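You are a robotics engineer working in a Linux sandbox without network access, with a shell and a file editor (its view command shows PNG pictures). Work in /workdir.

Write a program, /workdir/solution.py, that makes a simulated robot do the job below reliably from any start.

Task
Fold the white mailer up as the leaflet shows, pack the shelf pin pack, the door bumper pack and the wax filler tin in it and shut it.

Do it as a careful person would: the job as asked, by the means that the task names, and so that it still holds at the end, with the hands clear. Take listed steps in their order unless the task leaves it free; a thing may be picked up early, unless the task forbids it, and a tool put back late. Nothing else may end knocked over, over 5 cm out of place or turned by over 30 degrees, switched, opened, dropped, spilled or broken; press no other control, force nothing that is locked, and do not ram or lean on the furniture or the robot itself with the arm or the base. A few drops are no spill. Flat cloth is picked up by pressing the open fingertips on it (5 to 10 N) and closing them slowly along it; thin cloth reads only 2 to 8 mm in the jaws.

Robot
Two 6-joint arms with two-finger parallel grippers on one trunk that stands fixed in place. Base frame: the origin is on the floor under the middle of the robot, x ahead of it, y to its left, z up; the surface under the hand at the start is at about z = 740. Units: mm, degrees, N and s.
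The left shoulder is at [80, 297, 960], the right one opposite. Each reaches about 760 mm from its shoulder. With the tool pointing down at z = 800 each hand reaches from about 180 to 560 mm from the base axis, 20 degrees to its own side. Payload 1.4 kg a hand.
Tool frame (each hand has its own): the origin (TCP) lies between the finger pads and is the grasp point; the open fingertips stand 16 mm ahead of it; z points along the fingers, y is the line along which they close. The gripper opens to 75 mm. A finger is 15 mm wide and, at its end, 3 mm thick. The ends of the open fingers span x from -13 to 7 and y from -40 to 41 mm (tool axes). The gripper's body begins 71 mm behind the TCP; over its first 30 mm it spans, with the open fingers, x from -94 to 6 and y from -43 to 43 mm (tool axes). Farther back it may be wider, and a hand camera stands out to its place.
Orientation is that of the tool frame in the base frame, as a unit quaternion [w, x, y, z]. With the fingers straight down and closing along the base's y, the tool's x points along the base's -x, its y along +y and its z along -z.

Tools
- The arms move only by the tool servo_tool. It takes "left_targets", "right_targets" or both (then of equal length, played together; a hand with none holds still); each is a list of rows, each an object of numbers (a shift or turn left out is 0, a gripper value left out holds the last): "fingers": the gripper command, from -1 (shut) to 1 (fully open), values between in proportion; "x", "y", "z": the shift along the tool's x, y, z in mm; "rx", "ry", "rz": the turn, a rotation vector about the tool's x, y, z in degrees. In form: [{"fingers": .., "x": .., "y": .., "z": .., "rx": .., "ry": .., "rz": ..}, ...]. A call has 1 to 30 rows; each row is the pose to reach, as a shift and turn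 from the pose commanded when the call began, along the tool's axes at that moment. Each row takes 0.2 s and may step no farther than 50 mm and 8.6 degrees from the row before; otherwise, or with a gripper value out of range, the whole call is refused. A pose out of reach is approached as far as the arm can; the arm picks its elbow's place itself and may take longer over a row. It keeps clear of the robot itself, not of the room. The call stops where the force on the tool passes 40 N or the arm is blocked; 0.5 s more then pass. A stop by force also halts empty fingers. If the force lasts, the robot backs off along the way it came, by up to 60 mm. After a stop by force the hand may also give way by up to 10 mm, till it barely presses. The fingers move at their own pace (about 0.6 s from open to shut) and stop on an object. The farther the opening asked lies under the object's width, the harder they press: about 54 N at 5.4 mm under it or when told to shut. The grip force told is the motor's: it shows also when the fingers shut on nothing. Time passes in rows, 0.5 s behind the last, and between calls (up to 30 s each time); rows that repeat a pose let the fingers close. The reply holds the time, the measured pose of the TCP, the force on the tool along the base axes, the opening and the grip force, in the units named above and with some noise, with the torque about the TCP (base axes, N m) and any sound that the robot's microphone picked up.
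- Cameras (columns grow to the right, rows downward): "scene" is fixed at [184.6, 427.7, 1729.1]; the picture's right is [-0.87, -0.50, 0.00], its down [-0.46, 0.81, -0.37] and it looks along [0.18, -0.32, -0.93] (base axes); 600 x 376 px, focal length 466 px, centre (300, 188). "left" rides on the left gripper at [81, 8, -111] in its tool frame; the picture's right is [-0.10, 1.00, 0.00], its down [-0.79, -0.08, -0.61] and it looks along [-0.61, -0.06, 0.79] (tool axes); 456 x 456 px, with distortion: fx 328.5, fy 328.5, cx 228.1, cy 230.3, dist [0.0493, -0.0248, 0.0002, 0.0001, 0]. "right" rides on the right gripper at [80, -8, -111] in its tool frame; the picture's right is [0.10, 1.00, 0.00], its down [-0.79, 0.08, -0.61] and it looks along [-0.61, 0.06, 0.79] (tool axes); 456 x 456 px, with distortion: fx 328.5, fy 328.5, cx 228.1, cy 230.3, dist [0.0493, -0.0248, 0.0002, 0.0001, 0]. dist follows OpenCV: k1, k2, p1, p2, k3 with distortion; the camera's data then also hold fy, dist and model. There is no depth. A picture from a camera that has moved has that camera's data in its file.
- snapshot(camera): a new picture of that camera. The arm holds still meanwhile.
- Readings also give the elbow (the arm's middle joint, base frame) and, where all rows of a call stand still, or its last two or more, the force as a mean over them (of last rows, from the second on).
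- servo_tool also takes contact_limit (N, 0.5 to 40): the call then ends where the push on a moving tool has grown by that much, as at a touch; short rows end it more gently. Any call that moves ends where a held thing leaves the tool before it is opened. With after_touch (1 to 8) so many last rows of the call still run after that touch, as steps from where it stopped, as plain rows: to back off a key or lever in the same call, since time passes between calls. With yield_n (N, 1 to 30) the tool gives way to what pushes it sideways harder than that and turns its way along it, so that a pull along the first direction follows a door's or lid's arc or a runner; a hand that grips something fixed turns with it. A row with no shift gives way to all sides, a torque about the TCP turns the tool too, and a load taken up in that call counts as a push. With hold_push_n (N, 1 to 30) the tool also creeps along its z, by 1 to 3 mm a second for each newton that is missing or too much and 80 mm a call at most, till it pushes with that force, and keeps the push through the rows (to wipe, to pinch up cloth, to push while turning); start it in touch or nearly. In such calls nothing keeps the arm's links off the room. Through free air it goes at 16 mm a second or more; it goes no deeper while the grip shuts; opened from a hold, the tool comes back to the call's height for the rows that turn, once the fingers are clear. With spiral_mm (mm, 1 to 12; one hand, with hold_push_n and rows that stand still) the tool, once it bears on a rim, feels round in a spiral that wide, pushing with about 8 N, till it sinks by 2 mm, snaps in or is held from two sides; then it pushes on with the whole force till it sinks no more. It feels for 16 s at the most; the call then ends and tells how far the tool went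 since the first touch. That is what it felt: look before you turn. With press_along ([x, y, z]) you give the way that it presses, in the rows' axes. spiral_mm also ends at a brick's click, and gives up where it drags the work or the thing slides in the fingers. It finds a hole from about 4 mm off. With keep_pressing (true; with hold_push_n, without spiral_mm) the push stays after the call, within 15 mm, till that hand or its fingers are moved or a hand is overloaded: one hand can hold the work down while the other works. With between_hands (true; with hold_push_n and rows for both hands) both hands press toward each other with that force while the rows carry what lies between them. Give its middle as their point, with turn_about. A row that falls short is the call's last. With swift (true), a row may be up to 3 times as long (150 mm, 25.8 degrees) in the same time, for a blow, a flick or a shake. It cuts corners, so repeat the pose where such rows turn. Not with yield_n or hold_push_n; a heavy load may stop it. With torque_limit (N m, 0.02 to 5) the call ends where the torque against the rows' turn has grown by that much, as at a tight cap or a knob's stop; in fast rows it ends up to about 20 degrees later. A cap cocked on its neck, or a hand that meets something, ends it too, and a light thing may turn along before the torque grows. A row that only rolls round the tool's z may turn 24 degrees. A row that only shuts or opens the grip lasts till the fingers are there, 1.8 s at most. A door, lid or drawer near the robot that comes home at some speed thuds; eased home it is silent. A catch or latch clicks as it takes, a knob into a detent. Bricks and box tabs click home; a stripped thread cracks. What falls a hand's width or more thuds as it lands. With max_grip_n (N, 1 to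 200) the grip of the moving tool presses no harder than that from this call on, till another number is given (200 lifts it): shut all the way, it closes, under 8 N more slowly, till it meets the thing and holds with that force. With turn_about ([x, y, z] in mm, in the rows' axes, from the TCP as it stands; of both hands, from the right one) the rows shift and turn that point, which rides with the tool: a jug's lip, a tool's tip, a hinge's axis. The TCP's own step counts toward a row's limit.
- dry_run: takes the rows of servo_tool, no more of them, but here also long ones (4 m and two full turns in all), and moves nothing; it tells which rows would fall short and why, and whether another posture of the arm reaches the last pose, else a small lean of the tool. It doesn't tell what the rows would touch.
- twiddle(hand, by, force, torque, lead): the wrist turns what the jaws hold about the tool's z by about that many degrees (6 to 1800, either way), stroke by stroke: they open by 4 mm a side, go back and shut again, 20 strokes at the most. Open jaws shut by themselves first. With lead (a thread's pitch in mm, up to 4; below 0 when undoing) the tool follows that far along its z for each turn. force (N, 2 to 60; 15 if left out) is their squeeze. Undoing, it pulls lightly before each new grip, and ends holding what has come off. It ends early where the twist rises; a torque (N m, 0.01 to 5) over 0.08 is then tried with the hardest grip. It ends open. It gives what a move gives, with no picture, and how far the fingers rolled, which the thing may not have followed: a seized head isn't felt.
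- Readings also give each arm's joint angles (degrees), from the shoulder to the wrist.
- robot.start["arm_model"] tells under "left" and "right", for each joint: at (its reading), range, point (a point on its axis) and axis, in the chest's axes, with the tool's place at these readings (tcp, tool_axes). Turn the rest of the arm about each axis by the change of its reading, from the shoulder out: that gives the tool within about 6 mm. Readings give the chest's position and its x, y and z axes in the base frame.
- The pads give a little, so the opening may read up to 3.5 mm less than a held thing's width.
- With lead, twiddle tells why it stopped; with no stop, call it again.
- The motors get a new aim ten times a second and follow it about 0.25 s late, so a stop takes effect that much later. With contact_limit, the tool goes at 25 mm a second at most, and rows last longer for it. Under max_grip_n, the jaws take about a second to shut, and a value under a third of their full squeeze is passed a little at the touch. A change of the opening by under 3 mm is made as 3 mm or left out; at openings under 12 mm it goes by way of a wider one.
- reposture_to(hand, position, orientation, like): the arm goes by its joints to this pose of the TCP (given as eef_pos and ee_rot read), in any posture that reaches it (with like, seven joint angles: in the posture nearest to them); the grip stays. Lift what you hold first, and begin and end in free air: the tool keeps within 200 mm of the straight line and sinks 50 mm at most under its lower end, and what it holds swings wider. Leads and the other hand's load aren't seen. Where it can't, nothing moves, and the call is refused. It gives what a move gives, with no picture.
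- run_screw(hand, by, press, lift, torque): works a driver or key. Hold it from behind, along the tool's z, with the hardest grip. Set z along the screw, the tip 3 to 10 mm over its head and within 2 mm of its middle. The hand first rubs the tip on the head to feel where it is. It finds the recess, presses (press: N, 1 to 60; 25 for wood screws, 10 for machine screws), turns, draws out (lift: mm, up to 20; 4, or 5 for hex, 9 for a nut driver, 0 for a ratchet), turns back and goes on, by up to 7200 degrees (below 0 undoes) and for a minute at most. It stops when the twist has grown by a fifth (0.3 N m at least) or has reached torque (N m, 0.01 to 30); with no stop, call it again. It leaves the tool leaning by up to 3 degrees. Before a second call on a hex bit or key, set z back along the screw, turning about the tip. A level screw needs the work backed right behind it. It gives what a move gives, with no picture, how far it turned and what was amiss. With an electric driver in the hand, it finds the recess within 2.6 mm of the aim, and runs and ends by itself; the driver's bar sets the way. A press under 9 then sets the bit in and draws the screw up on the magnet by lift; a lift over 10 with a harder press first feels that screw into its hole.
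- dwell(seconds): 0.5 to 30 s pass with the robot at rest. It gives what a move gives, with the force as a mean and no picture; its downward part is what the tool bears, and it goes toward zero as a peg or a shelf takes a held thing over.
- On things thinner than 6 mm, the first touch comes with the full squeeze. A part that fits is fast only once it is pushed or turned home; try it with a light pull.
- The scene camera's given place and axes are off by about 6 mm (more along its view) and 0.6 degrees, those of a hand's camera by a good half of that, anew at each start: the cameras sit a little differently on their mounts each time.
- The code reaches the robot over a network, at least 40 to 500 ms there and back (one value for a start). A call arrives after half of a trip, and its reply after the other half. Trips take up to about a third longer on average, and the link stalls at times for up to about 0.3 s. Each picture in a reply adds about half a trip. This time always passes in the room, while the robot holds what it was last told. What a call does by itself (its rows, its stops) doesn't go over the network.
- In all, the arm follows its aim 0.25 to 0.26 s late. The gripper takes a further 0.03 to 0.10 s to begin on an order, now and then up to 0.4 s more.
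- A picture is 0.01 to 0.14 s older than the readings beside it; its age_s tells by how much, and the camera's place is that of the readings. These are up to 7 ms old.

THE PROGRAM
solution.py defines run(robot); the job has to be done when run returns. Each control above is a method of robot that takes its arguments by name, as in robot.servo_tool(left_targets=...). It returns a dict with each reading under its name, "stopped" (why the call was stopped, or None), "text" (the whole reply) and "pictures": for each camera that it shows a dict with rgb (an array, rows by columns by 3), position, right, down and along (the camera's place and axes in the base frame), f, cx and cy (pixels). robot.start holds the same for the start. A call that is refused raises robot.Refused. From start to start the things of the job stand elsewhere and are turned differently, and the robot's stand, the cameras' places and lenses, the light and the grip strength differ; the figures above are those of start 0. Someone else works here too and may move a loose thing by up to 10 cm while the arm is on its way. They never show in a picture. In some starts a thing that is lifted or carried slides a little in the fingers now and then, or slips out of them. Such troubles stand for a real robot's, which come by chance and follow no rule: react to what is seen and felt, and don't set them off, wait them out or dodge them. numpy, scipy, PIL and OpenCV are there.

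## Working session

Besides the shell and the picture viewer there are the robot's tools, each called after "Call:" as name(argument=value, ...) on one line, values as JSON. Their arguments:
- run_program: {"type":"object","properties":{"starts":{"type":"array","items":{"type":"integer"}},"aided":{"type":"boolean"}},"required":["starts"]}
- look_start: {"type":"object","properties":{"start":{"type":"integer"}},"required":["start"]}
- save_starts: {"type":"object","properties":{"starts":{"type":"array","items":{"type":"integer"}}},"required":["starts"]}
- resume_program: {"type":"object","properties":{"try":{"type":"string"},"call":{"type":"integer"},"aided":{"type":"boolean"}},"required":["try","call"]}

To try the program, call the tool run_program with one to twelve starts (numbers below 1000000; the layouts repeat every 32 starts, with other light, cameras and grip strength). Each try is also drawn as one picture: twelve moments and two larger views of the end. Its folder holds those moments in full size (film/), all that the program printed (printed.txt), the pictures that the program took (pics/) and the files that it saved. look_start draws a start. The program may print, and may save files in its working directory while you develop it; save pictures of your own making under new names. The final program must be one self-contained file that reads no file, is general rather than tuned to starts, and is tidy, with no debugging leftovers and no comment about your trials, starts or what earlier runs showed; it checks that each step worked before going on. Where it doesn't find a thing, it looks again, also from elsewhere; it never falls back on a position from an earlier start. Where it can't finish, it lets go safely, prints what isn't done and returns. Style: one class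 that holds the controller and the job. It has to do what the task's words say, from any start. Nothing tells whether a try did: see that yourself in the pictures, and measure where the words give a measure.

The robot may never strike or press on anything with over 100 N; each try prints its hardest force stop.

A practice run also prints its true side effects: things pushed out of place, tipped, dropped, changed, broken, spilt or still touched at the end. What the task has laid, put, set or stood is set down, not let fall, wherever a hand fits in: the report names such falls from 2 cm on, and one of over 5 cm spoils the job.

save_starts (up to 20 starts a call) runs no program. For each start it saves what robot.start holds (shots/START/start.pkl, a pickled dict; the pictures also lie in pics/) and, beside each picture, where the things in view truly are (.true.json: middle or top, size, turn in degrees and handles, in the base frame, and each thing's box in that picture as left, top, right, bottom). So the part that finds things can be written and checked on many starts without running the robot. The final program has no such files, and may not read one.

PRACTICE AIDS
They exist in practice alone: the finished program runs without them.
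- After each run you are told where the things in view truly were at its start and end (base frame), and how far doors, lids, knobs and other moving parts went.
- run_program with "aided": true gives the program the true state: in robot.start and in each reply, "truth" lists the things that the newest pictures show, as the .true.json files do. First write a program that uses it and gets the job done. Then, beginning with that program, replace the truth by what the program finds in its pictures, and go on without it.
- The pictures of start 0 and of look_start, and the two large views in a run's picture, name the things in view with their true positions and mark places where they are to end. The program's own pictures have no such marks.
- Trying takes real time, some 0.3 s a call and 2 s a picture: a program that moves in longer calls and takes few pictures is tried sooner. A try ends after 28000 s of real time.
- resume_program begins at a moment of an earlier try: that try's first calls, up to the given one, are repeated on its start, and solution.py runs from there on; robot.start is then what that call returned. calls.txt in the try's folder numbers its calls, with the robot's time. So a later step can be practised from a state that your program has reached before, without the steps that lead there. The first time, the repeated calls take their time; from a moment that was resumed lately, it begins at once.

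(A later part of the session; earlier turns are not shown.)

```bash
cd /workdir && cat src/a_math.py src/a_sight.py src/dev.py mk.py
```

```text
"""Folds a roll-end mailer from its flat blank, packs three things in it and shuts it.

Units are mm, degrees and N. The box frame stands on the table under the middle of the
mailer's floor, with +y toward the lid; its +x side is called right. A hinge frame has x
along the unfolded flap, y along the crease and z toward the inside of the box.
"""
import re
from contextlib import suppress
from itertools import product
from types import SimpleNamespace

import cv2
import numpy as np
from scipy.spatial.transform import Rotation

L, R = 'left', 'right'
SIGN = {L: 1, R: -1}
TABLE = 740.0
TIP = np.array([2.5, 0.0, 16.0])                    # middle between the fingertips, tool frame
PALM = np.array([6.0, 0.0, -71.0])                  # front edge of the gripper's body
LIMITS = np.array([[-148, 173], [-88, 118], [2, 175], [-88, 88], [2, 178], [-118, 118]], float)
BACKLASH = np.array([0.14, 0.05, 0, 0.05, 0.08, 0.05])   # how far each joint trails its motor ...
STICTION = np.array([0.38, 0.9, 0.7, 0.5, 0.28, 0.42]) + BACKLASH      # ... and its aim
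GEARING = np.array([0.993] * 5 + [1])                    # degrees that a joint turns for each that is read
HOME = np.array([20, 40, 70, 60, 90, 0.0])               # a posture in the middle of the work
STIFFNESS = np.array([80.0, 80, 80, 10, 10, 10])         # N m per radian
DOWN = np.diag([-1.0, 1, -1])
PINS, BUMPERS, TIN = 'shelf pin pack', 'door bumper pack', 'wax filler tin'
SIZES = {PINS: (45, 70, 18), BUMPERS: (42, 60, 17), TIN: (48, 48, 18)}
HUES = {PINS: (133, 15), BUMPERS: (309, 19), TIN: (220, 22)}     # direction of log(red, blue over green), and leeway
BERTHS = {PINS: (-42, 0, -90, (28, 32), -9),        # place in the box, the hand's heading there, how far it may
          BUMPERS: (28, -19, 0, (18, 36), -3),      # lean that way, and its tilt away from the nearest wall
          TIN: (36, 29, -90, (40, 40), 3)}


def sin(a):
    return np.sin(np.radians(a))


def cos(a):
    return np.cos(np.radians(a))


def wrap(a):
    return (a + 180) % 360 - 180


def norm(v):
    return np.linalg.norm(v, axis=-1)


def heading(v):
    return np.degrees(np.arctan2(v[1], v[0]))


def pose(rot=np.eye(3), p=(0, 0, 0)):
    T = np.eye(4)
    T[:3, :3], T[:3, 3] = rot, p
    return T


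def shift(x=0, y=0, z=0):
    return pose(p=(x, y, z))


def rx(a):
    return pose([[1, 0, 0], [0, cos(a), -sin(a)], [0, sin(a), cos(a)]])


def ry(a):
    return pose([[cos(a), 0, sin(a)], [0, 1, 0], [-sin(a), 0, cos(a)]])


def rz(a):
    return pose([[cos(a), -sin(a), 0], [sin(a), cos(a), 0], [0, 0, 1]])


def turn(v):
    return pose(Rotation.from_rotvec(np.radians(v)).as_matrix())


def awry(error):
    """The pose for a shift and a turn, given as six numbers."""
    return shift(*error[:3]) @ turn(error[3:6])


def turn_of(T):
    return np.degrees(Rotation.from_matrix(T[:3, :3]).as_rotvec())


def inv(T):
    return pose(T[:3, :3].T, -T[:3, :3].T @ T[:3, 3])


def apply(T, p):
    return np.asarray(p, float) @ T[:3, :3].T + T[:3, 3]


def blend(A, B, t):
    """The tool pose a share t of the way from A to B, with the fingertips going straight."""
    T = A @ turn(t * turn_of(inv(A) @ B))
    return shift(*((1 - t) * apply(A, TIP) + t * apply(B, TIP) - apply(T, TIP))) @ T


def flat(x, y, yaw):
    return shift(x, y, TABLE) @ rz(yaw)


def unflat(T):
    return np.array([T[0, 3], T[1, 3], heading(T[:3, 0])])


def tool(camera, lean=0, toward=0):
    """Tool pose with the fingertips at the origin, pointing down, the camera at heading
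    `camera`; its body then leans by `lean` to the heading `toward`."""
    return rz(toward) @ ry(lean) @ rz(camera - toward - 180) @ pose(DOWN) @ shift(*-TIP)


def links(hand, q):
    """Frames of the six joints and of the tool."""
    s = SIGN[hand]
    steps = [shift(60, 300 * s, 960) @ rz(-s * q[0]), shift(20) @ ry(q[1]),
             shift(z=264) @ ry(q[2] - 90), shift(245, 0, 60) @ ry(q[3] - 90),
             shift(z=-74) @ rx(s * (q[4] - 90)), rz(s * q[5]) @ pose(DOWN), shift(44, 0, 166.3)]
    frames = [steps[0]]
    for step in steps[1:]:
        frames.append(frames[-1] @ step)
    return frames


def forward(hand, q):
    return links(hand, q)[-1]


def inverse(hand, T):
    """Joint angles for a tool pose, and how much room is left till the arm is stretched out."""
    s = SIGN[hand]
    w = apply(T, [-44, 0, -166.3]) - [60, 300 * s, 960]
    azimuth = heading(w)
    local = rz(-azimuth) @ T
    yaw = np.degrees(np.arcsin(np.clip(local[1, 2], -1, 1)))
    pitch = heading([-local[2, 2], -local[0, 2]])
    roll = heading((rx(-yaw) @ ry(-pitch) @ local @ pose(DOWN))[:3, 0])
    out, up = norm(w[:2]) - 20 + 74 * sin(pitch), w[2] + 74 * cos(pitch)
    upper, fore, span = 264, np.hypot(245, 60), np.hypot(out, up)
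    inner = np.clip((upper ** 2 + span ** 2 - fore ** 2) / (2 * upper * span), -1, 1)
    bend = np.clip((span ** 2 - upper ** 2 - fore ** 2) / (2 * upper * fore), -1, 1)
    shoulder = heading([up, out]) - np.degrees(np.arccos(inner))
    elbow = np.degrees(np.arccos(bend)) + heading([245, 60])
    q = np.array([-s * azimuth, shoulder, elbow, pitch - shoulder - elbow + 180, 90 + s * yaw, s * roll])
    return q, (upper + fore - span) / 2


def jacobian(hand, q, point):
    """Metres that a point of the tool moves per radian of each joint."""
    s, F = SIGN[hand], links(hand, q)
    axes = [-s * F[0][:3, 2], F[1][:3, 1], F[2][:3, 1], F[3][:3, 1], s * F[4][:3, 0], -s * F[5][:3, 2]]
    return np.cross(axes, apply(F[6], point) - [f[:3, 3] for f in F[:6]]).T / 1000


def spheres(hand, F):
    """Middles and radii of balls that roughly cover the hand, its camera and the forearm with link frames F."""
    middles = list(apply(F[6], [[0, 0, 0], [81, 8 * SIGN[hand], -111], [-44, 0, -60], [-44, 0, -120]]))
    middles += [F[4][:3, 3], F[3][:3, 3], (F[2][:3, 3] + F[3][:3, 3]) / 2]
    return np.array(middles), np.array([20, 30, 62, 55, 48, 45, 45])


def headroom(T):
    """How high the gripper's body and its camera stay over the table."""
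    corners = [(x, y, -71) for x in (-94, 6) for y in (-43, 43)] + [(102, y, z) for y in (-29, 29) for z in (-99, -129)]
    return apply(T, corners)[:, 2].min() - TABLE


def clearance(q):
    """Least gap between the two arms, and between either and the robot's own bench or shoulders."""
    balls = [spheres(hand, links(hand, angles)) for hand, angles in q.items()]
    gaps = [(np.hypot(np.maximum(p[:, 0] - 165, 0), np.maximum(p[:, 2] - 845, 0)) - r).min() for p, r in balls]
    gaps += [(np.hypot(p[:4, 0] - 60, abs(p[:4, 1]) - 300) - r[:4] - 55).min() for p, r in balls]
    if len(balls) == 2:
        (a, ra), (b, rb) = balls
        gaps.append((norm(a[:, None] - b) - ra[:, None] - rb).min())
    return min(gaps)


def build_panels():
    """name: (parent, hinge frame in the parent's frame, outline in its own frame)."""
    def mirrored(half):
        return half + [(x, -y) for x, y in half[::-1]]

    def sided(points, s):
        return [(x, s * y) for x, y in points][::s]

    ear = [(0, 2.6), (55.9, 3.4), (55.9, 46.7), (31.5, 60.2), (0, 62.4)]
    wing = [(0, 1.6), (18.7, 7.6), (28.7, 15.6), (38.7, 27.1), (55.5, 52.8), (55.5, 92.8), (0, 112.6)]
    panels = {
        'floor': (None, shift(z=1.5), mirrored([(-93.2, -61.5), (93.2, -61.5)])),
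        'front': ('floor', shift(y=-61.5) @ rz(-90),
                  mirrored([(0, -90), (64.3, -90), (64.3, -11.2), (56.4, -7.9), (53.1, -0.1)])),
        'back': ('floor', shift(y=61.5) @ rz(90), mirrored([(0, -90), (64.9, -90)])),
        'lid': ('back', shift(64.9), mirrored([(0, -81.3), (119.9, -81.3)])),
        'tuck': ('lid', shift(119.9), mirrored([(0, -77), (36.7, -76.2), (51, -70.3), (56.9, -56)]))}
    for side, s in ((R, 1), (L, -1)):
        panels[side + ' outer'] = ('floor', shift(93.2 * s) @ rz(90 - 90 * s), mirrored([(0, -62.7), (65, -62.7)]))
        panels[side + ' top'] = (side + ' outer', shift(65), mirrored([(0, -58.7), (6.8, -58.7)]))
        panels[side + ' inner'] = (side + ' top', shift(6.8), mirrored([(0, -58.6), (61.5, -55.7)]))
        panels[side + ' front ear'] = ('front', shift(y=90 * s) @ rz(90 * s), sided(ear, -s))
        panels[side + ' back ear'] = ('back', shift(y=-90 * s) @ rz(-90 * s), sided(ear, s))
        panels[side + ' wing'] = ('lid', shift(y=-81.3 * s) @ rz(-90 * s), sided(wing, s))
    return panels


PANELS = build_panels()

NAMES = list(PANELS)
WOBBLE = np.array([0.7, 0.7, 0.7, 0.12, 0.12, 0.12])       # how far a camera may be off in any one picture


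def lineage(name):
    """A panel and all that it hangs on."""
    return [name] + lineage(PANELS[name][0]) if name else []


def unfolded(name):
    """A panel's frame in the flat blank."""
    return unfolded(PANELS[name][0]) @ PANELS[name][1] if name else np.eye(4)


def build_blank():
    """A map of the flat blank that holds each panel's number, and points along the panels' rims:
    the number, the place, the outward direction and whether the card is cut there."""
    chart, rims = np.full((900, 1000), -1, np.int32), []
    outlines = [(k, apply(unfolded(name), np.c_[o, np.zeros(len(o))])) for k, (name, (_, _, o)) in enumerate(PANELS.items())]
    slots = [(0, np.array([(x + a, y + b, 1.5) for a, b in ((-2.1, -12.2), (-2.1, 12.2), (2.1, 12.2), (2.1, -12.2))]))
             for x in (-85.9, 85.9) for y in (-32.2, 32.2)]
    for i, (k, outline) in enumerate(outlines + slots):
        cv2.fillPoly(chart, [(outline[:, :2] * 2 + (500, 270)).round().astype(np.int32)], k if i < len(outlines) else -1)
        sense = np.sign(cv2.contourArea(outline[:, :2].astype(np.float32), True)) * (1 if i < len(outlines) else -1)
        for a, b in zip(outline, np.roll(outline, -1, 0)):
            n = int(norm(b - a) / 5)
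            rims += [(k, a + (b - a) * (j + 0.5) / n, sense * np.cross(b - a, (0, 0, 1)) / norm(b - a)) for j in range(n)]
    owner, place, outward = map(np.array, zip(*rims))
    return chart, SimpleNamespace(owner=owner, place=place, outward=outward, cut=charted(chart, place + outward) < 0)


def charted(chart, p):
    column, row = np.clip(p[..., 0] * 2 + 500.5, 0, 999), np.clip(p[..., 1] * 2 + 270.5, 0, 899)
    return chart[row.astype(int), column.astype(int)]


CHART, RIMS = build_blank()
UNFOLD = np.array([inv(unfolded(name)) for name in NAMES])
CARRIES = {name: np.array([name in lineage(other) for other in NAMES]) for name in NAMES}


def unit(v):
    return v / np.maximum(norm(v), 1e-9)[..., None]


def dot(a, b):
    return (a * b).sum(-1)


def cuboid(xs, ys, zs):
    return list(product(xs, ys, zs))


def arm_parts(F, gap):
    """Corners of convex parts that cover the arm with link frames F, the fingers and their body last."""
    fingers = [cuboid((-3, 8), (s * (gap / 2 - 1), s * (gap / 2 + 4)), [17])
               + cuboid((-45, 8), (s * (gap / 2 - 1), s * (gap / 2 + 30)), [-71]) for s in (1, -1)]
    parts = [(1, cuboid((-45, 45), (-45, 45), (-60, 300))), (2, cuboid((-40, 275), (-36, 36), (0, 92))),
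             (3, cuboid((-40, 85), (-38, 38), (-108, 30))), (6, cuboid((-82, -6), (-38, 38), (-200, -100))),
             (6, cuboid((0, 106), (-30, 30), (-135, -92))), (6, cuboid((-94, 9), (-55, 55), (-101, -62)))]
    return [apply(F[k], corners) for k, corners in parts + [(6, finger) for finger in fingers]]


def pixels(shot, camera, points):
    """Where points lie in a picture, and how far before the camera."""
    p = apply(inv(camera), points)
    return p[..., :2] / np.maximum(p[..., 2:], 8) * shot.f + shot.centre, p[..., 2]


def pierce(frames, eye, points):
    """For each panel and point: how far before the point the line of sight meets that panel."""
    back = np.linalg.inv(frames)
    origin = back[:, None, :3, :3] @ eye + back[:, None, :3, 3] - (0, 0, 1.5)
    ray = (points - eye) @ back[:, :3, :3].transpose(0, 2, 1)
    t = -origin[..., 2] / np.where(abs(ray[..., 2]) < 1e-6, 1e-6, ray[..., 2])
    met = (charted(CHART, origin + t[..., None] * ray) == np.arange(len(frames))[:, None]) & (t > 0)
    return np.where(met, (1 - t) * norm(points - eye), -np.inf)


def visible_edges(frames, shot, camera):
    """Points of the mailer at which a picture should step from bright to dark: their panels, their
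    places, and the pixels that each moves toward the dark side per mm in space."""
    eye, n = camera[:3, 3], len(RIMS.owner)
    owner, cut, side = np.tile(RIMS.owner, 2), np.tile(RIMS.cut, 2), np.repeat([1.0, -1.0], n)
    turned = frames[owner, :3, :3]
    place = dot(turned, np.tile(RIMS.place, (2, 1))[:, None]) + frames[owner, :3, 3]
    outward, face = dot(turned, np.tile(RIMS.outward, (2, 1))[:, None]), turned[:, :, 2] * side[:, None]
    place += 1.5 * face * cut[:, None]
    uv, depth = pixels(shot, camera, place)
    across = unit(np.cross(place - eye, np.cross(face, outward)))
    band = cut & (dot(eye - place, outward) > 0) & (3 * abs(dot(across, face)) * shot.f > 1.5 * depth)
    across *= np.sign(dot(across, np.where(band[:, None], -face, outward)))[:, None]
    place += 1.5 * across * ~cut[:, None]
    keep = (band | (dot(eye - place, face) > 0)) & (depth > 30) & (uv > 0).all(1) & (uv < shot.size).all(1)
    owner, place, across, band, depth, cut = (a[keep] for a in (owner, place, across, band, depth, cut))
    hits = pierce(frames, eye, place + across * np.where(cut, 0.8, 2)[:, None])
    hits[owner, np.arange(len(owner))] = -np.inf
    keep = hits.max(0) < np.where(band, 3, -1e6)
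    slope = across * (shot.f / depth / norm(across @ camera[:3, :2]))[:, None]
    return owner[keep], place[keep], slope[keep]


def steps_near(shot, uv, way, reach):
    """The four best steps from bright to dark along a line through each point: how many pixels
    off they lie, and how clear they are, from 0 to 1."""
    run = np.arange(-reach - 2, reach + 3)
    spots = (uv[:, None] + way[:, None] * run[:, None]).astype(np.float32)
    aside = (way[:, None, ::-1] * (1.2, -1.2)).astype(np.float32)
    level = sum(cv2.remap(shot.light, spots + k * aside, None, cv2.INTER_LINEAR, borderMode=cv2.BORDER_REPLICATE)
                for k in (-1, 0, 1)) / 3
    fall = level[:, :-2] - level[:, 2:]
    before, here, after = fall[:, :-2], fall[:, 1:-1], fall[:, 2:]
    free = cv2.remap(shot.free, spots, None, cv2.INTER_NEAREST)[:, 2:-2]
    clear = np.clip((here - 0.04) / 0.2, 0, 1) * (here >= before) * (here > after) * free
    off = run[2:-2] + np.clip(0.5 * (before - after) / np.minimum(before - 2 * here + after, -1e-6), -0.5, 0.5)
    best = np.argsort(-clear * (1 + here / 10 - abs(off) / reach / 2), 1)[:, :4]
    return np.take_along_axis(off, best, 1), np.take_along_axis(clear, best, 1), free[:, reach] > 0


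def room_at(place, outlines):
    """How far a place on the table lies from the nearest of some outlines."""
    return min(-cv2.pointPolygonTest(outline, (float(place[0]), float(place[1])), True) for outline in outlines)


class Trouble(Exception):
    """A step cannot be carried out or did not work."""



Job.STEPS=['calibrate','clear','turn','front','carry','front_ears','crease_sides','back_ears','left_side','right_side','pack','wings','tuck','lid']
FIRST=FIRST or 'calibrate'
import sys, pickle, traceback, builtins, time
np.set_printoptions(precision=1,suppress=True,linewidth=200)
LOG=open('log.txt','w')
def print(*a): LOG.write(' '.join(map(str,a))+'\n'); LOG.flush()
REC=open('rec.pkl','wb')
def tname(n):
    n=n[13:].replace(' wall top',' top').replace(' wall','').replace('lid wing','wing').replace(' flap','')
    return n
def short(n): return ''.join(w[0] for w in n.split()) if ' ' in n else n
class Proxy:
    def __init__(s,r,n): s.r=r; s.n=n; s.start=r.start; s.Refused=r.Refused; s.truth={}; s.age={}; s.B=None; s.eat(r.start)
    def eat(s,r):
        for t in r.get('truth',[]):
            if 'now' in t and t['name'].startswith('white mailer '): s.truth[tname(t['name'])]=t['now']; s.age[tname(t['name'])]=s.n
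            if t['name']=='white mailer': s.B=(*t['centre'][:2],t['yaw'],t['tilt'])
            if not t['name'].startswith('white'): s.truth[t['name']]=t
    def __getattr__(s,name):
        def call(**k):
            r=getattr(s.r,name)(**k); s.n+=1; s.eat(r)
            if r.get('stopped') or r.get('heard'): print(f'  [{s.n}] !!',(r.get('stopped') or '')[:70],r.get('heard',''))
            return r
        return call
class Dev(Job):
    seen={}; bias=None
    def note(s,tag,hand=None):
        p=s.robot; ch={k:v for k,v in p.truth.items() if k in PANELS and abs(v-s.seen.get(k,0))>(0.5 if k in('back','front') else 1.4)}; s.seen.update(ch); o=''
        if p.B and norm(np.subtract(p.B,s.seen.get('B',0)))>1.9: s.seen['B']=p.B; o=f' B{tuple(round(v) for v in p.B)}'.replace(', ',',')
        if hand:
            Bi=inv(s.box); t=apply(Bi@s.actual(hand),TIP); e=t-apply(Bi@s.aim(hand),TIP); I=lambda v:'['+' '.join(map(str,v.round().astype(int)))+']'
            o=f'{hand[0]} {I(t)} e{I(e)} F{I(Bi[:3,:3]@s.reply[hand+"_force"])} g{s.opening(hand)}/{s.reply[hand+"_grip_force"]:.0f}'+o
        print(f'[{p.n}] {tag}',o,*[f'{short(k)}:{v:.0f}' for k,v in ch.items()])
    def report(s):
        if s.robot.B: print('   items',*[f"{k[:4]} {apply(inv(flat(*s.robot.B[:3])),t['centre']).round()} {wrap(t['yaw']-s.robot.B[2]):.0f} t{t['tilt']}" for k,t in s.robot.truth.items() if k in SIZES])
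    def troubled(s,t):
        print(f'  [{s.robot.n}] TROUBLE',str(t)[:110],'@',' '.join(f'{f.name}:{f.lineno}' for f in traceback.extract_tb(t.__traceback__)[::-1] if f.name not in('stream','play','move','move_both','attempt','<listcomp>')))
        for c in ('scene',L,R): s.shoot(c)
        s.note('then',L); s.note('then',R)
    def keepit(s,**k): pickle.dump(k,REC); REC.flush()
    def develop(s,cam,p):
        shot=Job.develop(s,cam,p); r=s.robot; shot.id=(r.n,cam)
        s.keepit(kind='shot',id=shot.id,cam=cam,p={**p,'rgb':cv2.imencode('.jpg',np.asarray(p['rgb']),[1,97,0x7,0x111111])[1]},reply={k:v for k,v in s.reply.items() if k not in('pictures','truth','text')},
            sent=dict(s.sent),truth=dict(r.truth),B=r.B,box=s.box,angle=dict(s.angle),bracket=s.bracket,error=s.error)
        return shot
    def study(s,shots,doubt):
        p=s.robot; before=dict(s.doubt); fresh={k:v for k,v in p.truth.items() if k in PANELS and p.age.get(k,-9)>=p.n-len(shots)}; box0=s.box
        who=[f.name for f in traceback.extract_stack()[::-1] if f.name not in('study','look','measure','approach')][0]
        s.keepit(kind='study',ids=[x.id for x in shots],box=s.box,angle=dict(s.angle),doubt=before,arg=doubt,truth=fresh,B=p.B,error=s.error,bias=s.bias,who=who)
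        t0=time.process_time(); o=''
        try: Job.study(s,shots,doubt); f=s.found; o+=f'{f.met.mean():.2f}'
        except Trouble:
            if not (FIX and p.B): raise
            o+='LOST'
        if p.B:
            e=unflat(s.box)-p.B[:3]-(0 if s.bias is None else s.bias); e[2]=wrap(e[2]); o+=f' e{e}' if abs(e).max()>2 else ''
            if FIX and s.bias is not None and (abs(e)>(6,6,2.5)).any(): s.box=flat(*(p.B[:3]+s.bias)); o+=' FIXBOX'
        for k in PANELS:
            d=s.angle[k]-fresh.get(k,s.angle[k])
            if before.get(k,0)>4 or abs(d)>3: o+=f' {short(k)}={s.angle[k]:.0f}({d:+.0f}~{s.doubt.get(k,0):.0f})'+'?'*(k not in fresh)
            if FIX and k in before and abs(d)>5 and not (s.doubt[k]>4 and who in('pinch_up','stand_up','twist_in','raise_back')): s.angle[k]=fresh[k]; o+='FIX'
        s.note(f'look {who} {o}'+(f' {time.process_time()-t0:.0f}s' if time.process_time()-t0>3 else ''))
    def sight(s,name,shots,middle=(480,-40),span=360):
        p=s.robot; s.keepit(kind='sight',name=name,ids=[x.id for x in shots],middle=middle,span=span,box=s.box,angle=dict(s.angle),truth=p.truth.get(name),error=s.error,bias=s.bias)
        ok=Job.sight(s,name,shots,middle,span); t=p.truth.get(name); o=''
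        if ok and t:
            b=np.zeros(3) if s.bias is None else s.bias; tr=np.array([*t['centre'][:2],t.get('yaw',0)])+b; e=s.things[name]-tr; e[2]=wrap(2*e[2])/2*(name!=TIN); o=f'e{e.round()}'
            if FIX and abs(e).max()>20: s.things[name]=tuple(tr); o+=' FIX'
        print(f'[{p.n}] sight {name[:4]}',np.round(s.things[name]) if ok else 'NONE',o); return ok
    def calibrate(s):
        shots=Job.calibrate(s)
        if s.robot.B: s.bias=unflat(s.box)-s.robot.B[:3]; s.bias[2]=0
        print('  bias',s.bias,'L',s.error[L][6:12],'R',s.error[R][6:12],'edge',s.table_edge(shots)); return shots
def run(robot):
    st=pickle.loads(STATE) if STATE else None
    p=Proxy(robot,st['n'] if st else 0); j=Dev(p); states={}
    if st: j.__dict__.update(st['job']); p.truth={**st['truth'],**p.truth}; p.B=p.B or st['B']; Dev.seen=dict(st['truth'])
    def keep(name):
        states[name]=pickle.dumps(dict(n=p.n,job={k:v for k,v in j.__dict__.items() if k not in('robot','reply','found')},truth=p.truth,B=p.B)); pickle.dump(states,open('states.pkl','wb'))
    steps=Job.STEPS[Job.STEPS.index(FIRST):]
    try:
        for name in steps:
            keep(name); print(f'== {name} [{p.n}] t={j.reply["time_s"]:.0f}')
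            if name==UNTIL: break
            j.attempt(getattr(j,'step_'+name))
        else: keep('end'); print(f'== end [{p.n}] t={j.reply["time_s"]:.0f}')
    except Exception:
        print('  File '+' < '.join(f'{f.name}:{f.lineno}' for f in traceback.extract_tb(sys.exc_info()[2])[::-1])+'\n'+repr(sys.exc_info()[1]))
    return j
# mk.py [first [until [try [statename]]]] [-v]: build dev solution.py ; -v = no fixing by truth
import sys,glob,pickle,os
a=[x for x in sys.argv[1:] if x[:1]!='-']+['']*4
src=''.join(open(f).read() for f in sorted(glob.glob('src/[a-f]_*.py')))
if '-f' in sys.argv:
    import re
    src=re.sub(r'^ *self\.(note\(|report\(|troubled\(|found = ).*\n','',src,flags=re.M).replace('''Refused) as trouble:
                if tries''','''Refused):
                if tries''')
    open('solution.py','w').write(src); sys.exit()
st=None
if a[2]:
    d=glob.glob(f'runs/{a[2]}*')[0]; st=pickle.load(open(d+'/states.pkl','rb'))[a[3] or a[0]]; print('resume',os.path.basename(d),'call',pickle.loads(st)['n'])
open('solution.py','w').write(src+f'\nSTATE={st!r}\nFIRST={a[0]!r}\nUNTIL={a[1]!r}\nFIX=False\n'+open('src/dev.py').read()+''.join(open(f'ex/{x[2:]}.py').read() for x in sys.argv if x[:2]=='-x'))
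```

```bash
cd /workdir
sed -n '/== wings/,$p' runs/054_start117/log.txt | cut -c1-220; echo ------; sed -n '/== tuck/,$p' runs/054_start107/log.txt | cut -c1-200
```

```text
== wings [540] t=865
[543] look take_wall 0.68 back=86(-3~2)  B(375,121,-95,0) rfe:90
[545] gripped r [94 -16 40] e[4 -2 -5] F[0 0 3] g8.9/39 B(374,117,-94,0)
[551] look step_wings 0.64 e[ 4.9  2.8 -0.9]  B(369,-11,-80,0) rt:78
[554] look pin 0.66 e[2.9 1.3 0. ] 
  [559] TROUBLE left hand out of reach, approached as far as the arm can: row 3 (row 3: the arm would meet the robot's body; s @ press:518 pin:1598 step_wings:1631
[562] then l [-79 -39 65] e[0 0 0] F[-1 1 4] g0.0/0
[562] then r [151 -45 101] e[5 0 -1] F[-1 1 -1] g29.8/0
[573] look recover 0.75 e[0.1 2.1 0.3] front=90(+0~20)? back=86(+0~20)? lid=0(+0~20)?  B(367,-9,-80,0)
[575] look recover 0.74 e[-0.2  2.1  0.3] front=90(+0~20)? back=86(+0~20)? lid=0(+0~20)? 
[578] look recover 0.55 e[-0.   2.8 -0.4] front=90(+0~20) back=86(+0~20)? lid=0(+1~20) 
[581] look recover 0.53 e[ 7.9 -0.4 -0.9] front=90(+0~20) back=86(-3~20) lid=0(+1~20) 
[584] look recover 0.60 front=89(-0~2) back=86(+0~20)? lid=0(+1~20) 
[587] look recover 0.50 e[-0.2  2.1 -0. ] back=86(-3~20) lid=0(+1~20) 
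[590] look recover 0.50 e[2.  2.3 0.5] back=86(-3~20) lid=0(+1~20) 
[593] look recover 0.69 e[3.6 2.1 0.3] back=86(-3~20) lid=0(+1~20) 
[596] look recover 0.44 e[13.3  3.8  1.3] back=86(-3~20) lid=0(+1~20) 
[605] look take_wall 0.55 e[0.8 2.6 0.1] back=86(-3~20) lid=0(+1~20) 
[609] look take_wall 0.58 e[ 0.5  2.6 -0.1] back=86(-3~20) lid=0(+1~20) 
[611] gripped r [92 -19 38] e[2 -5 -8] F[0 0 2] g8.7/42 ri:102
[617] look step_wings 0.62 e[3.9 2.6 0.3] back=86(+0~20)? lid=0(+1~20) rt=80(+3~0)  rt:77 lid:-1
[620] look pin 0.64 e[2.3 1.3 0.4] back=86(+0~20)? lid=0(+0~20)? rt=80(+3~0)  B(369,-13,-80,0)
  [625] TROUBLE left hand out of reach, approached as far as the arm can: row 3 (row 3: the arm would meet the robot's body; s @ press:518 pin:1598 step_wings:1631
[628] then l [-82 -33 66] e[0 0 0] F[0 0 7] g0.0/33 B(371,-21,-78,0)
[628] then r [148 -43 100] e[4 1 -1] F[-1 3 0] g29.8/0
[639] look recover 0.69 e[1.5 2.5 0.1] front=89(+0~20)? back=90(+0~2)? lid=-1(+0~2)? rt=80(+3~0) 
[641] look recover 0.72 e[ 1.4  2.4 -0.1] front=89(+0~20)? rt=80(+3~0) 
[644] look recover 0.77 e[2.9 3.6 0. ] front=89(-0~2) rt=80(+3~0) 
[653] look take_wall 0.60 e[ 0.8  2.5 -0.2] rt=80(+3~0) 
[655] gripped r [91 -19 40] e[1 -5 -6] F[0 0 2] g8.7/40 ri:104
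[661] look step_wings 0.60 e[ 5.2  2.1 -0.6] rt=80(+5~0) ri=100(-4~0)  B(369,-13,-81,0) rt:75
[664] look pin 0.60 e[2.5 1.6 0.7] rt=80(+5~0) ri=100(-4~0) 
  [669] TROUBLE left hand out of reach, approached as far as the arm can: row 2 (row 2: the arm would meet the robot's body; s @ press:518 pin:1598 step_wings:1631
[672] then l [-90 -45 53] e[0 0 0] F[1 0 1] g0.0/34 B(371,-21,-79,0)
[672] then r [150 -43 100] e[5 0 -2] F[-1 1 -1] g29.8/0
  File stream:479 < play:445 < press:518 < pin:1598 < step_wings:1631 < attempt:1765 < run:1890
Trouble("left hand out of reach, approached as far as the arm can: row 2 (row 2: the arm would meet the robot's body; short by 11.0 mm and 3.0 degrees)")
------
== tuck [532] t=880
[536] look step_tuck 0.74 tuck=0(+6~0) 
[538] gripped l [4 72 219] e[4 2 -5] F[0 1 2] g2.3/32 lid:-3 tuck:-2
[539] over l [4 50 191] e[4 -4 -1] F[-2 -1 2] g2.3/33 back:87 lid:-7 tuck:85
[546] look step_tuck 0.72 tuck=44(-0~2) lw=92(+3~2)  back:90 lid:1 tuck:44
== lid [547] t=908
[552] (14, np.float64(52.35597012250277), np.float64(-20.76563027437997), 11) l [2 25 209] e[2 6 7] F[1 3 2] g38.9/0 back:91 lid:9 tuck:52
[553] (18, 140, 36) l [3 39 182] e[3 16 34] F[-3 -2 13] g27.1/1 back:90 lid:4 tuck:89
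[554] (36, 124, 36) l [4 16 175] e[4 21 42] F[-6 -1 15] g35.3/0 lid:12 tuck:93
[557] (62, 115, 36) l [2 -40 95] e[2 -9 -2] F[2 2 2] g41.2/0 B(405,23,-98,0) lid:70 tuck:54
[558] (74, 112, 36) l [-2 -48 68] e[-2 -12 -10] F[-1 0 2] g41.2/1 lid:80
[560] closed in l [-2 -36 75] e[-7 -12 -13] F[-1 -2 2] g41.2/0 B(415,21,-98,0) lid:77
[561] released l [0 -44 86] e[-6 -7 -6] F[-1 -2 1] g56.4/0 B(419,20,-98,0) ri:101 lid:75
[562] down l [0 -48 71] e[-6 -8 -6] F[0 0 2] g56.4/0 lid:84
[564] pressed l [-34 -80 38] e[-39 -40 -39] F[0 1 0] g56.4/0 B(421,21,-99,0) lid:77 tuck:58
[568] look step_lid 0.70 lid=90(+46~6) tuck=89(+35~2) lw=92(+3~2)  B(444,2,-93,0) lid:44 tuck:54
[571] look step_lid 0.66 e[ 3.3 -0.8  0.3] lid=90(+46~6) tuck=89(+35~2) lw=92(+3~2) 
[574] look step_lid 0.58 e[3.4 0.4 0.2] lid=90(+46~6) tuck=89(+35~2) lw=92(+3~2) 
[577] look step_lid 0.60 e[ 4.7  1.3 -0. ] lid=90(+46~6) tuck=89(+35~2) lw=92(+3~2) 
[580] look step_lid 0.58 lid=90(+46~6) tuck=89(+35~2) lw=92(+3~2) 
  [580] TROUBLE the lid flap is not to be seen @ measure:783 step_lid:1723
[583] then l [-45 -63 166] e[2 -3 -4] F[1 2 1] g56.4/0
[583] then r [410 -155 204] e[3 2 4] F[0 0 -1] g1.0/0
[590] look recover 0.95 front=86(+0~2)? back=93(+0~2)? lid=42(+0~2)? tuck=89(+0~20)? rw=87(-2~20) lw=92(+3~20) 
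[592] look recover 0.96 tuck=89(+35~20) rw=87(-2~20) lw=92(+3~20) 
[595] look recover 0.89 e[ 3.5 -2.9  0.3] tuck=56(+2~2) rw=56(+0~2)? lw=92(+3~20) 
[598] look recover 0.83 e[ 2.8 -0.4  0.1] lw=88(-1~2) 
[607] look pin 0.69 e[ 1.5  3.5 -0.1] rw=60(-30~2) 
[612] pinned r [81 -35 63] e[1 -1 -6] F[0 3 8] g0.3/0 rw:94
[618] (14, np.float64(63.69130361349929), np.float64(-15.069046668237352), 11) l [2 -46 153] e[2 -4 -3] F[-1 -1 1] g40.9/0 lid:48 tuck:58
[619] (18, 140, 36) l [-2 -35 107] e[-2 -23 -15] F[0 -5 1] g26.4/2 B(453,-1,-98,0) lid:67 rw:100 tuck:73
[620] (36, 124, 36) l [-2 -33 111] e[-2 -17 -11] F[0 -4 0] g36.6/1 lid:65 tuck:64
[623] (62, 115, 36) l [-6 -45 83] e[-6 -12 -12] F[0 2 0] g39.6/0 B(459,-1,-99,0) lid:76 rw:89 tuck:58
[624] (74, 112, 36) l [-6 -48 62] e[-6 -11 -13] F[-1 0 4] g39.6/0 front:90 lid:85
[626] closed in l [2 -39 78] e[-9 -14 -18] F[-1 -1 -1] g39.6/0 B(469,-5,-97,0) lid:79
[627] released l [5 -42 90] e[-7 -4 -10] F[-1 -2 1] g57.8/0 lid:74 tuck:54
[628] down l [6 -46 75] e[-6 -5 -10] F[0 0 2] g57.8/0 lid:85
[630] pressed l [3 -49 67] e[-8 -8 -17] F[1 -1 11] g57.8/0 lid:87 tuck:40
[634] look step_lid 0.42 e[-2.   2.8  1.1] lid=90(+36~6) tuck=88(+45~2) rw=60(-29~2)  B(464,-2,-98,0) front:91 lid:54 tuck:43
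[637] look step_lid 0.63 e[-12.1   0.5   0.8] back=78(-13~2) lid=90(+36~6) tuck=88(+45~2) rw=60(-29~2)  back:91
[640] look step_lid 0.55 e[-10.2   5.7   1.4] back=78(-13~2) lid=90(+36~6) tuck=88(+45~2) rw=60(-29~2) 
[643] look step_lid 0.47 e[-12.6   2.3   0.4] back=78(-13~2) lid=90(+36~6) tuck=88(+45~2) rw=60(-29~2) 
[646] look step_lid 0.45 e[-12.    4.9   0.6] back=78(-13~2) lid=90(+36~6) tuck=88(+45~2) rw=60(-29~2) 
  [646] TROUBLE the lid flap is not to be seen @ measure:783 step_lid:1723
[649] then l [-33 -54 177] e[2 -3 -5] F[0 3 1] g57.8/0
[649] then r [424 -127 204] e[3 2 4] F[-1 0 -1] g1.0/0
[656] look recover 0.84 e[-14.7   2.8   0.5] front=90(+0~2)? back=80(+0~2)? lid=65(+0~2)? tuck=88(+0~20)? rw=60(+0~20)? lw=88(-1~20) 
[658] look recover 0.81 e[-14.6   3.5   0.5] tuck=88(+0~20)? rw=60(+0~20)? lw=88(-1~20) 
[661] look recover 0.77 e[-14.3   3.9   0.8] back=80(-12~2) lid=66(+12~2) tuck=46(+3~2) rw=60(-29~20) lw=74(-15~2) 
[664] look recover 0.78 e[-13.6   3.3   1.4] back=79(-12~2) lid=67(+13~2) rw=60(-29~20) lw=73(-15~2) 
[667] look recover 0.79 e[-13.9   3.    1.1] back=80(-11~2) lid=66(+12~2) rw=60(-29~20) lw=73(-15~2) 
[670] look recover 0.67 e[-13.1   2.9   0.8] back=80(-12~2) lid=66(+12~2) rw=60(-29~20) lw=73(-15~2) 
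[679] look step_lid 0.83 e[-13.1   2.4   0.9] back=80(-11~2) lid=65(+11~2) rw=60(-29~20) lw=73(-15~2) 
[680] down l [3 -37 84] e[3 2 -3] F[-1 4 1] g57.8/0 lid:82
[682] pressed l [0 -41 74] e[0 -3 -13] F[0 0 10] g57.4/0 lid:87
[686] look step_lid 0.39 e[-13.1   2.5   0.4] lid=90(+36~6) tuck=88(+45~2) rw=60(-29~20) lw=73(-15~2)  B(457,2,-98,0) lid:54
[689] look step_lid 0.60 e[-16.3   1.1   0.7] back=80(-11~2) lid=90(+36~6) tuck=88(+45~2) rw=60(-29~20) lw=73(-15~2) 
[692] look step_lid 0.59 e[-12.4   1.    1.4] back=80(-11~2) lid=90(+36~6) tuck=88(+45~2) rw=60(-29~20) lw=73(-15~2) 
[695] look step_lid 0.47 e[-14.    2.3   0.3] back=80(-11~2) lid=90(+36~6) tuck=88(+45~2) rw=60(-29~20) lw=73(-15~2) 
[698] look step_lid 0.49 e[-13.3   4.8   0.4] back=80(-11~2) lid=90(+36~6) tuck=88(+45~2) rw=60(-29~20) lw=73(-15~2) 
  [698] TROUBLE the lid flap is not to be seen @ measure:783 step_lid:1723
[701] then l [-33 -56 176] e[2 -2 -4] F[0 2 0] g57.8/0
[701] then r [427 -118 201] e[3 1 1] F[-1 -1 0] g23.1/0
  File measure:783 < step_lid:1723 < attempt:1765 < run:1890
Trouble('the lid flap is not to be seen')
```

```bash
cd /workdir && for s in 99 101 105 110 113 118 122 123 102 125; do echo "--- $s"; sed -n '/== lid/,$p' runs/054_start$s/log.txt | grep -v "look pin\|pinned" | head -14 | cut -c1-150; done
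```

```text
--- 99
== lid [547] t=988
[552] (14, np.float64(51.15277981461584), np.float64(-21.326360195020886), 11) l [3 23 208] e[3 5 6] F[1 4 1] g38.0/0 back:91 lid:9 tuck:53
  [553] !! stopped in row 19 (left hand): the held thing left the tool; the comma 
[554] (18, 140, 36) l [3 24 160] e[3 3 13] F[0 0 6] g27.0/2 lid:12 tuck:124
[555] (36, 124, 36) l [3 0 142] e[3 6 9] F[0 2 4] g35.8/1 B(378,35,-95,0) lid:26
[558] (62, 115, 36) l [2 -35 97] e[2 -4 0] F[0 1 3] g40.5/2 lid:61 tuck:113
[559] (74, 112, 36) l [3 -42 71] e[3 -6 -6] F[1 0 2] g40.8/3 lid:78 tuck:109
[561] closed in l [-4 -37 75] e[-5 -10 -11] F[-1 -2 2] g40.2/1 B(388,39,-96,0) tuck:102
[562] released l [-8 -45 81] e[-10 -5 -9] F[0 -2 0] g58.5/0
[563] down l [-8 -48 69] e[-9 -5 -6] F[0 0 3] g58.2/0 lid:88 tuck:92
[565] pressed l [-11 -49 62] e[-12 -6 -13] F[1 0 13] g58.2/0 lid:91 tuck:88
[569] look step_lid 0.77 e[ 3.9 -2.3  0. ] lid=83(-9~2) lt=80(-3~0) li=100(+4~0) 
  [570] TROUBLE the lid does not stay shut @ step_lid:1726
[573] then l [-353 -155 203] e[0 3 3] F[0 -1 -1] g58.5/0
--- 101
== lid [586] t=1064
[591] (14, np.float64(50.816797563933896), np.float64(-21.48127081735262), 11) l [4 31 210] e[4 7 6] F[0 4 1] g38.2/0 back:91 lid:8 tuck:49
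[592] (18, 140, 36) l [5 31 161] e[5 5 13] F[-2 -3 5] g25.4/1 tuck:132
[593] (36, 124, 36) l [5 7 145] e[5 9 10] F[0 2 4] g35.3/1 lid:23 tuck:127
[596] (62, 115, 36) l [5 -26 106] e[5 2 7] F[1 2 3] g39.1/3 lid:54 tuck:122
[597] (74, 112, 36) l [5 -38 79] e[5 -4 -1] F[-1 0 4] g40.1/3 B(383,26,-95,0) lid:73 tuck:116
[599] closed in l [-3 -36 79] e[2 -8 -4] F[0 -2 -1] g40.0/2 B(386,31,-96,0) tuck:113
[600] released l [-6 -38 88] e[-2 3 -1] F[0 0 1] g58.5/0 B(388,31,-96,0) lid:71 tuck:103
[601] down l [-6 -43 70] e[-2 2 -4] F[0 0 3] g58.3/0 lid:88 tuck:91
[603] pressed l [-9 -42 65] e[-4 2 -9] F[-1 -2 15] g58.3/0 lid:91 tuck:88
[607] look step_lid 0.80 e[ 1.5 -2.3  0.2] lid=82(-9~2) ri=100(+3~0) 
  [608] TROUBLE the lid does not stay shut @ step_lid:1726
[611] then l [-354 -156 201] e[0 -4 1] F[-1 0 0] g58.3/0
[611] then r [442 -69 201] e[-1 3 1] F[-1 1 0] g0.0/44
--- 105
== lid [613] t=1056
[618] (14, np.float64(50.078275536031505), np.float64(-21.819175858256937), 11) l [2 26 207] e[2 5 4] F[1 3 2] g38.3/0 back:91 lid:10 tuck:51
  [619] !! stopped in row 19 (left hand): the held thing left the tool; the comma 
[620] (18, 140, 36) l [1 27 157] e[1 3 9] F[0 3 7] g25.7/2 lid:12 tuck:135
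[621] (36, 124, 36) l [2 5 144] e[2 9 10] F[-1 3 3] g35.6/2 lid:23 tuck:127
[624] (62, 115, 36) l [3 -29 103] e[3 1 5] F[1 3 1] g39.3/3 lid:55 tuck:121
[625] (74, 112, 36) l [0 -41 75] e[0 -5 -3] F[0 1 3] g40.3/3 B(389,35,-96,0) lid:74 tuck:114
[627] closed in l [-2 -38 77] e[-4 -12 -9] F[1 -1 -1] g39.9/1 B(394,36,-96,0) tuck:110
[628] released l [-4 -40 86] e[-6 0 -4] F[0 -2 1] g59.1/0 lid:71 tuck:103
[629] down l [-4 -44 71] e[-6 -2 -4] F[0 1 3] g59.1/0 lid:87 tuck:93
[631] pressed l [-8 -44 64] e[-9 -2 -11] F[0 -2 13] g58.7/0 lid:91 tuck:88
[635] look step_lid 0.78 lid=85(-6~2) 
== end [636] t=1101
--- 110
== lid [719] t=1231
[724] (14, 54, np.float64(-19.984698577944087), 11) l [3 27 209] e[3 7 8] F[0 3 2] g40.0/0 back:91 lid:8 tuck:51
[725] (18, 140, 36) l [3 29 160] e[3 6 12] F[-1 -1 5] g25.2/2 tuck:132
[726] (36, 124, 36) l [5 4 145] e[5 9 11] F[-1 4 4] g35.2/2 lid:23 tuck:125
[729] (62, 115, 36) l [5 -32 103] e[5 -1 6] F[1 2 1] g40.8/3 lid:55 tuck:115
[730] (74, 112, 36) l [4 -43 75] e[4 -7 -3] F[0 -1 4] g40.8/3 lid:74 tuck:108
[732] closed in l [-2 -35 74] e[0 -9 -7] F[1 -2 3] g40.4/1 B(382,34,-95,0) lid:76 tuck:103
[733] released l [-8 -43 82] e[-6 -4 -5] F[-1 -1 2] g57.6/0 tuck:101
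[734] down l [-8 -46 67] e[-5 -4 -4] F[0 0 4] g57.6/0 lid:90 tuck:90
[736] pressed l [-9 -48 62] e[-7 -5 -9] F[-1 -1 14] g57.6/0 lid:91 tuck:88
[740] look step_lid 0.81 e[ 1.1 -2.   0. ] lid=84(-7~2) rw=86(-3~2) 
  [741] TROUBLE the lid does not stay shut @ step_lid:1726
[744] then l [-354 -145 202] e[1 1 2] F[0 0 0] g57.6/0
[744] then r [442 -74 201] e[0 3 1] F[-1 0 -1] g0.0/42
--- 113
== lid [622] t=1036
[627] (14, np.float64(50.83538850114027), np.float64(-21.472718390024564), 11) l [4 23 208] e[4 6 7] F[0 4 2] g38.1/0 back:91 lid:9 tuck:53
  [628] !! stopped in row 19 (left hand): the held thing left the tool; the comma 
[629] (18, 140, 36) l [3 25 159] e[3 5 11] F[-1 -3 6] g25.5/2 lid:12 tuck:131
[630] (36, 124, 36) l [4 4 145] e[4 10 13] F[0 2 5] g35.5/2 lid:24 tuck:124
[633] (62, 115, 36) l [4 -33 102] e[4 -1 6] F[2 1 2] g40.3/2 li:100 lid:58 tuck:115
[634] (74, 112, 36) l [3 -43 73] e[3 -6 -3] F[0 0 3] g40.0/2 lid:77 tuck:108
[636] closed in l [-3 -38 71] e[-5 -9 -10] F[-2 -1 2] g40.0/2 B(383,37,-96,0) lid:79 tuck:99
[637] released l [-7 -46 77] e[-9 -4 -7] F[1 0 0] g58.1/0
[638] down l [-7 -47 64] e[-9 -2 -5] F[0 0 3] g58.1/0 lid:91 tuck:88
[640] pressed l [-9 -47 62] e[-11 -2 -7] F[-1 -3 15] g57.7/0
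[644] look step_lid 0.74 e[ 1.2 -2.8  0.4] lid=84(-7~2) 
  [645] TROUBLE the lid does not stay shut @ step_lid:1726
[648] then l [-355 -146 202] e[-3 1 2] F[-1 1 0] g58.1/0
--- 118
== lid [553] t=957
[558] (14, 54, np.float64(-19.984698577944087), 11) l [3 26 204] e[3 7 3] F[0 4 1] g37.0/0 back:91 lid:10 tuck:49
  [559] !! stopped in row 16 (left hand): the held thing left the tool; the comma 
[560] (18, 140, 36) l [4 28 155] e[4 5 7] F[0 -2 4] g26.3/2 tuck:137
[561] (36, 124, 36) l [3 7 142] e[3 13 9] F[1 4 2] g34.4/4 lid:22 tuck:132
[564] (62, 115, 36) l [3 -28 105] e[3 3 7] F[1 2 2] g39.5/2 B(368,31,-91,0) lid:52 tuck:125
[565] (74, 112, 36) l [-2 -42 75] e[-2 -6 -3] F[1 1 2] g40.0/2 B(366,35,-91,0) lid:74 tuck:116
[567] closed in l [-4 -38 74] e[-9 -10 -11] F[1 -2 -1] g39.8/1 B(372,36,-92,0) tuck:114
[568] released l [-4 -36 85] e[-9 4 -4] F[-2 -1 2] g56.3/1 B(375,36,-92,0) lid:70 tuck:103
[569] down l [-3 -41 70] e[-8 2 -4] F[-1 1 4] g56.3/0 lid:86 tuck:93
[571] pressed l [-5 -41 62] e[-10 2 -12] F[0 0 13] g56.3/0 lid:91 tuck:88
[575] look step_lid 0.79 e[ 2.  -0.6  0.3] lid=84(-7~2) 
  [576] TROUBLE the lid does not stay shut @ step_lid:1726
[579] then l [-365 -116 201] e[-2 1 1] F[1 1 -1] g56.3/0
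--- 122
== lid [555] t=944
[560] (14, np.float64(47.49899050736113), np.float64(-22.970508717662728), 11) l [2 25 210] e[2 4 6] F[1 4 1] g37.2/0 lid:8 tuck:49
  [561] !! stopped in row 19 (left hand): the held thing left the tool; the comma 
[562] (18, 140, 36) l [2 23 162] e[2 -1 14] F[0 1 8] g26.6/1 lid:13 tuck:120
[563] (36, 124, 36) l [3 -1 143] e[3 3 9] F[0 3 4] g34.2/2 lid:27
[566] (62, 115, 36) l [2 -34 99] e[2 -4 1] F[2 2 2] g39.1/2 lid:59 tuck:113
[567] (74, 112, 36) l [-1 -41 72] e[-1 -6 -7] F[0 0 2] g39.9/2 B(395,38,-95,0) lid:77 tuck:106
[569] closed in l [-4 -34 75] e[-9 -10 -14] F[-1 -3 1] g39.5/0 B(403,39,-96,0) tuck:100
[570] released l [-6 -47 83] e[-12 -9 -11] F[-2 -3 0] g57.8/0
[571] down l [-5 -45 72] e[-10 -4 -6] F[1 -1 2] g57.8/0 lid:85 tuck:94
[573] pressed l [-7 -49 62] e[-12 -8 -16] F[1 0 11] g57.8/0 lid:91 tuck:89
[577] look step_lid 0.83 e[ 1.8 -3.1  0.3] lid=82(-9~2) lw=93(+3~2)  B(399,41,-97,0)
  [578] TROUBLE the lid does not stay shut @ step_lid:1726
[581] then l [-349 -176 199] e[0 -1 -1] F[-1 1 0] g57.8/0
--- 123
== lid [544] t=948
[549] (14, np.float64(51.942332145491946), np.float64(-20.959445907369027), 11) l [2 22 209] e[2 6 8] F[0 2 1] g39.0/0 lid:10 tuck:52
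[550] (18, 140, 36) l [3 22 158] e[3 2 11] F[-2 -3 4] g25.8/2 lid:14 tuck:132
[551] (36, 124, 36) l [4 -1 144] e[4 6 12] F[2 4 4] g36.0/3 lid:27 tuck:123
[554] (62, 115, 36) l [3 -36 100] e[3 -5 4] F[2 2 1] g38.4/3 lid:62 tuck:114
[555] (74, 112, 36) l [0 -45 72] e[0 -8 -4] F[0 0 4] g41.4/0 lid:80 tuck:100
[557] closed in l [-1 -38 73] e[-3 -13 -10] F[0 -3 2] g41.4/1 B(382,35,-94,0) tuck:98
[558] released l [-5 -46 80] e[-7 -8 -7] F[-1 -2 0] g56.4/0
[559] down l [-4 -48 67] e[-7 -7 -5] F[-1 0 3] g56.4/0 lid:91 tuck:88
[561] pressed l [-6 -50 64] e[-9 -9 -8] F[0 -1 16] g56.4/0
[565] look step_lid 0.74 lid=93(+1~2) rw=76(-13~2) 
== end [566] t=993
--- 102
== lid [565] t=913
[570] (14, 54, np.float64(-19.984698577944087), 11) l [3 27 209] e[3 5 8] F[1 3 2] g37.2/0 back:91 lid:9 tuck:53
[571] (18, 140, 36) l [4 27 163] e[4 2 14] F[-1 -2 6] g25.6/2 lid:13 tuck:121
[572] (36, 124, 36) l [5 -1 145] e[5 2 11] F[0 2 5] g36.0/3 lid:29 tuck:114
[575] (62, 115, 36) l [4 -36 103] e[4 -7 4] F[0 0 4] g40.4/1 lid:61 tuck:101
[576] (74, 112, 36) l [3 -41 77] e[3 -6 -2] F[0 1 2] g40.0/0 B(380,29,-95,0) front:90 lid:76
[578] closed in l [-5 -39 76] e[-6 -12 -10] F[0 0 -2] g40.0/0 B(380,31,-95,0)
[579] released l [-8 -48 82] e[-8 -9 -8] F[-1 -1 0] g58.4/0 lid:78
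[580] down l [-7 -50 70] e[-7 -7 -5] F[0 0 4] g58.4/0 front:90 lid:88 tuck:91
[582] pressed l [-8 -52 64] e[-9 -9 -12] F[1 0 13] g58.0/0 lid:91 tuck:88
[586] look step_lid 0.77 e[ 4.2 -2.4  0.3] lid=79(-13~2) 
  [587] TROUBLE the lid does not stay shut @ step_lid:1726
[590] then l [-361 -139 202] e[0 4 2] F[0 0 0] g58.4/0
[590] then r [438 -76 203] e[1 2 3] F[0 1 0] g0.0/42
--- 125
== lid [1066] t=1828
[1071] (14, np.float64(51.585679425512545), np.float64(-21.125683696710947), 11) l [4 23 208] e[4 4 6] F[2 2 1] g38.9/0 back:91 lid:9 tuck:56
[1072] (18, 140, 36) l [4 42 185] e[4 20 37] F[-4 0 14] g27.1/2 back:90 lid:2 tuck:92
[1073] (36, 124, 36) l [6 20 178] e[6 25 45] F[-5 -1 15] g35.6/0 lid:11 tuck:96
[1076] (62, 115, 36) l [4 -35 103] e[4 -4 6] F[2 1 2] g38.9/1 B(410,17,-98,0) lid:67 tuck:61
[1077] (74, 112, 36) l [-6 -50 63] e[-6 -14 -14] F[0 0 2] g41.9/0 lid:79
[1079] closed in l [-1 -36 74] e[-7 -13 -15] F[-2 -1 1] g41.9/0 B(425,13,-99,0) lid:73
[1080] released l [-2 -46 85] e[-7 -9 -9] F[-1 -2 0] g58.7/0 B(430,12,-99,0) lid:71 tuck:63
[1081] down l [-2 -50 70] e[-8 -10 -9] F[0 -1 2] g58.7/0 lid:78
[1083] pressed l [-31 -81 36] e[-37 -41 -42] F[0 -1 2] g58.7/0 tuck:67
  [1087] TROUBLE the mailer is not to be seen @ study:763 study:1856 look:745 measure:776 step_lid:1723
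[1090] then l [5 -38 151] e[-1 2 2] F[0 0 -1] g58.7/0 B(443,2,-99,0) lid:38 tuck:60
[1090] then r [439 -85 201] e[0 0 1] F[0 0 -1] g0.0/46
[1097] look recover 0.82 e[ 4.8  1.6 -0.9] front=86(+0~2)? back=97(+0~2)? lid=90(+0~20)? tuck=88(+0~20)? rw=88(+0~20)? lt=80(-6~0) lw=90(+0~20) 
```

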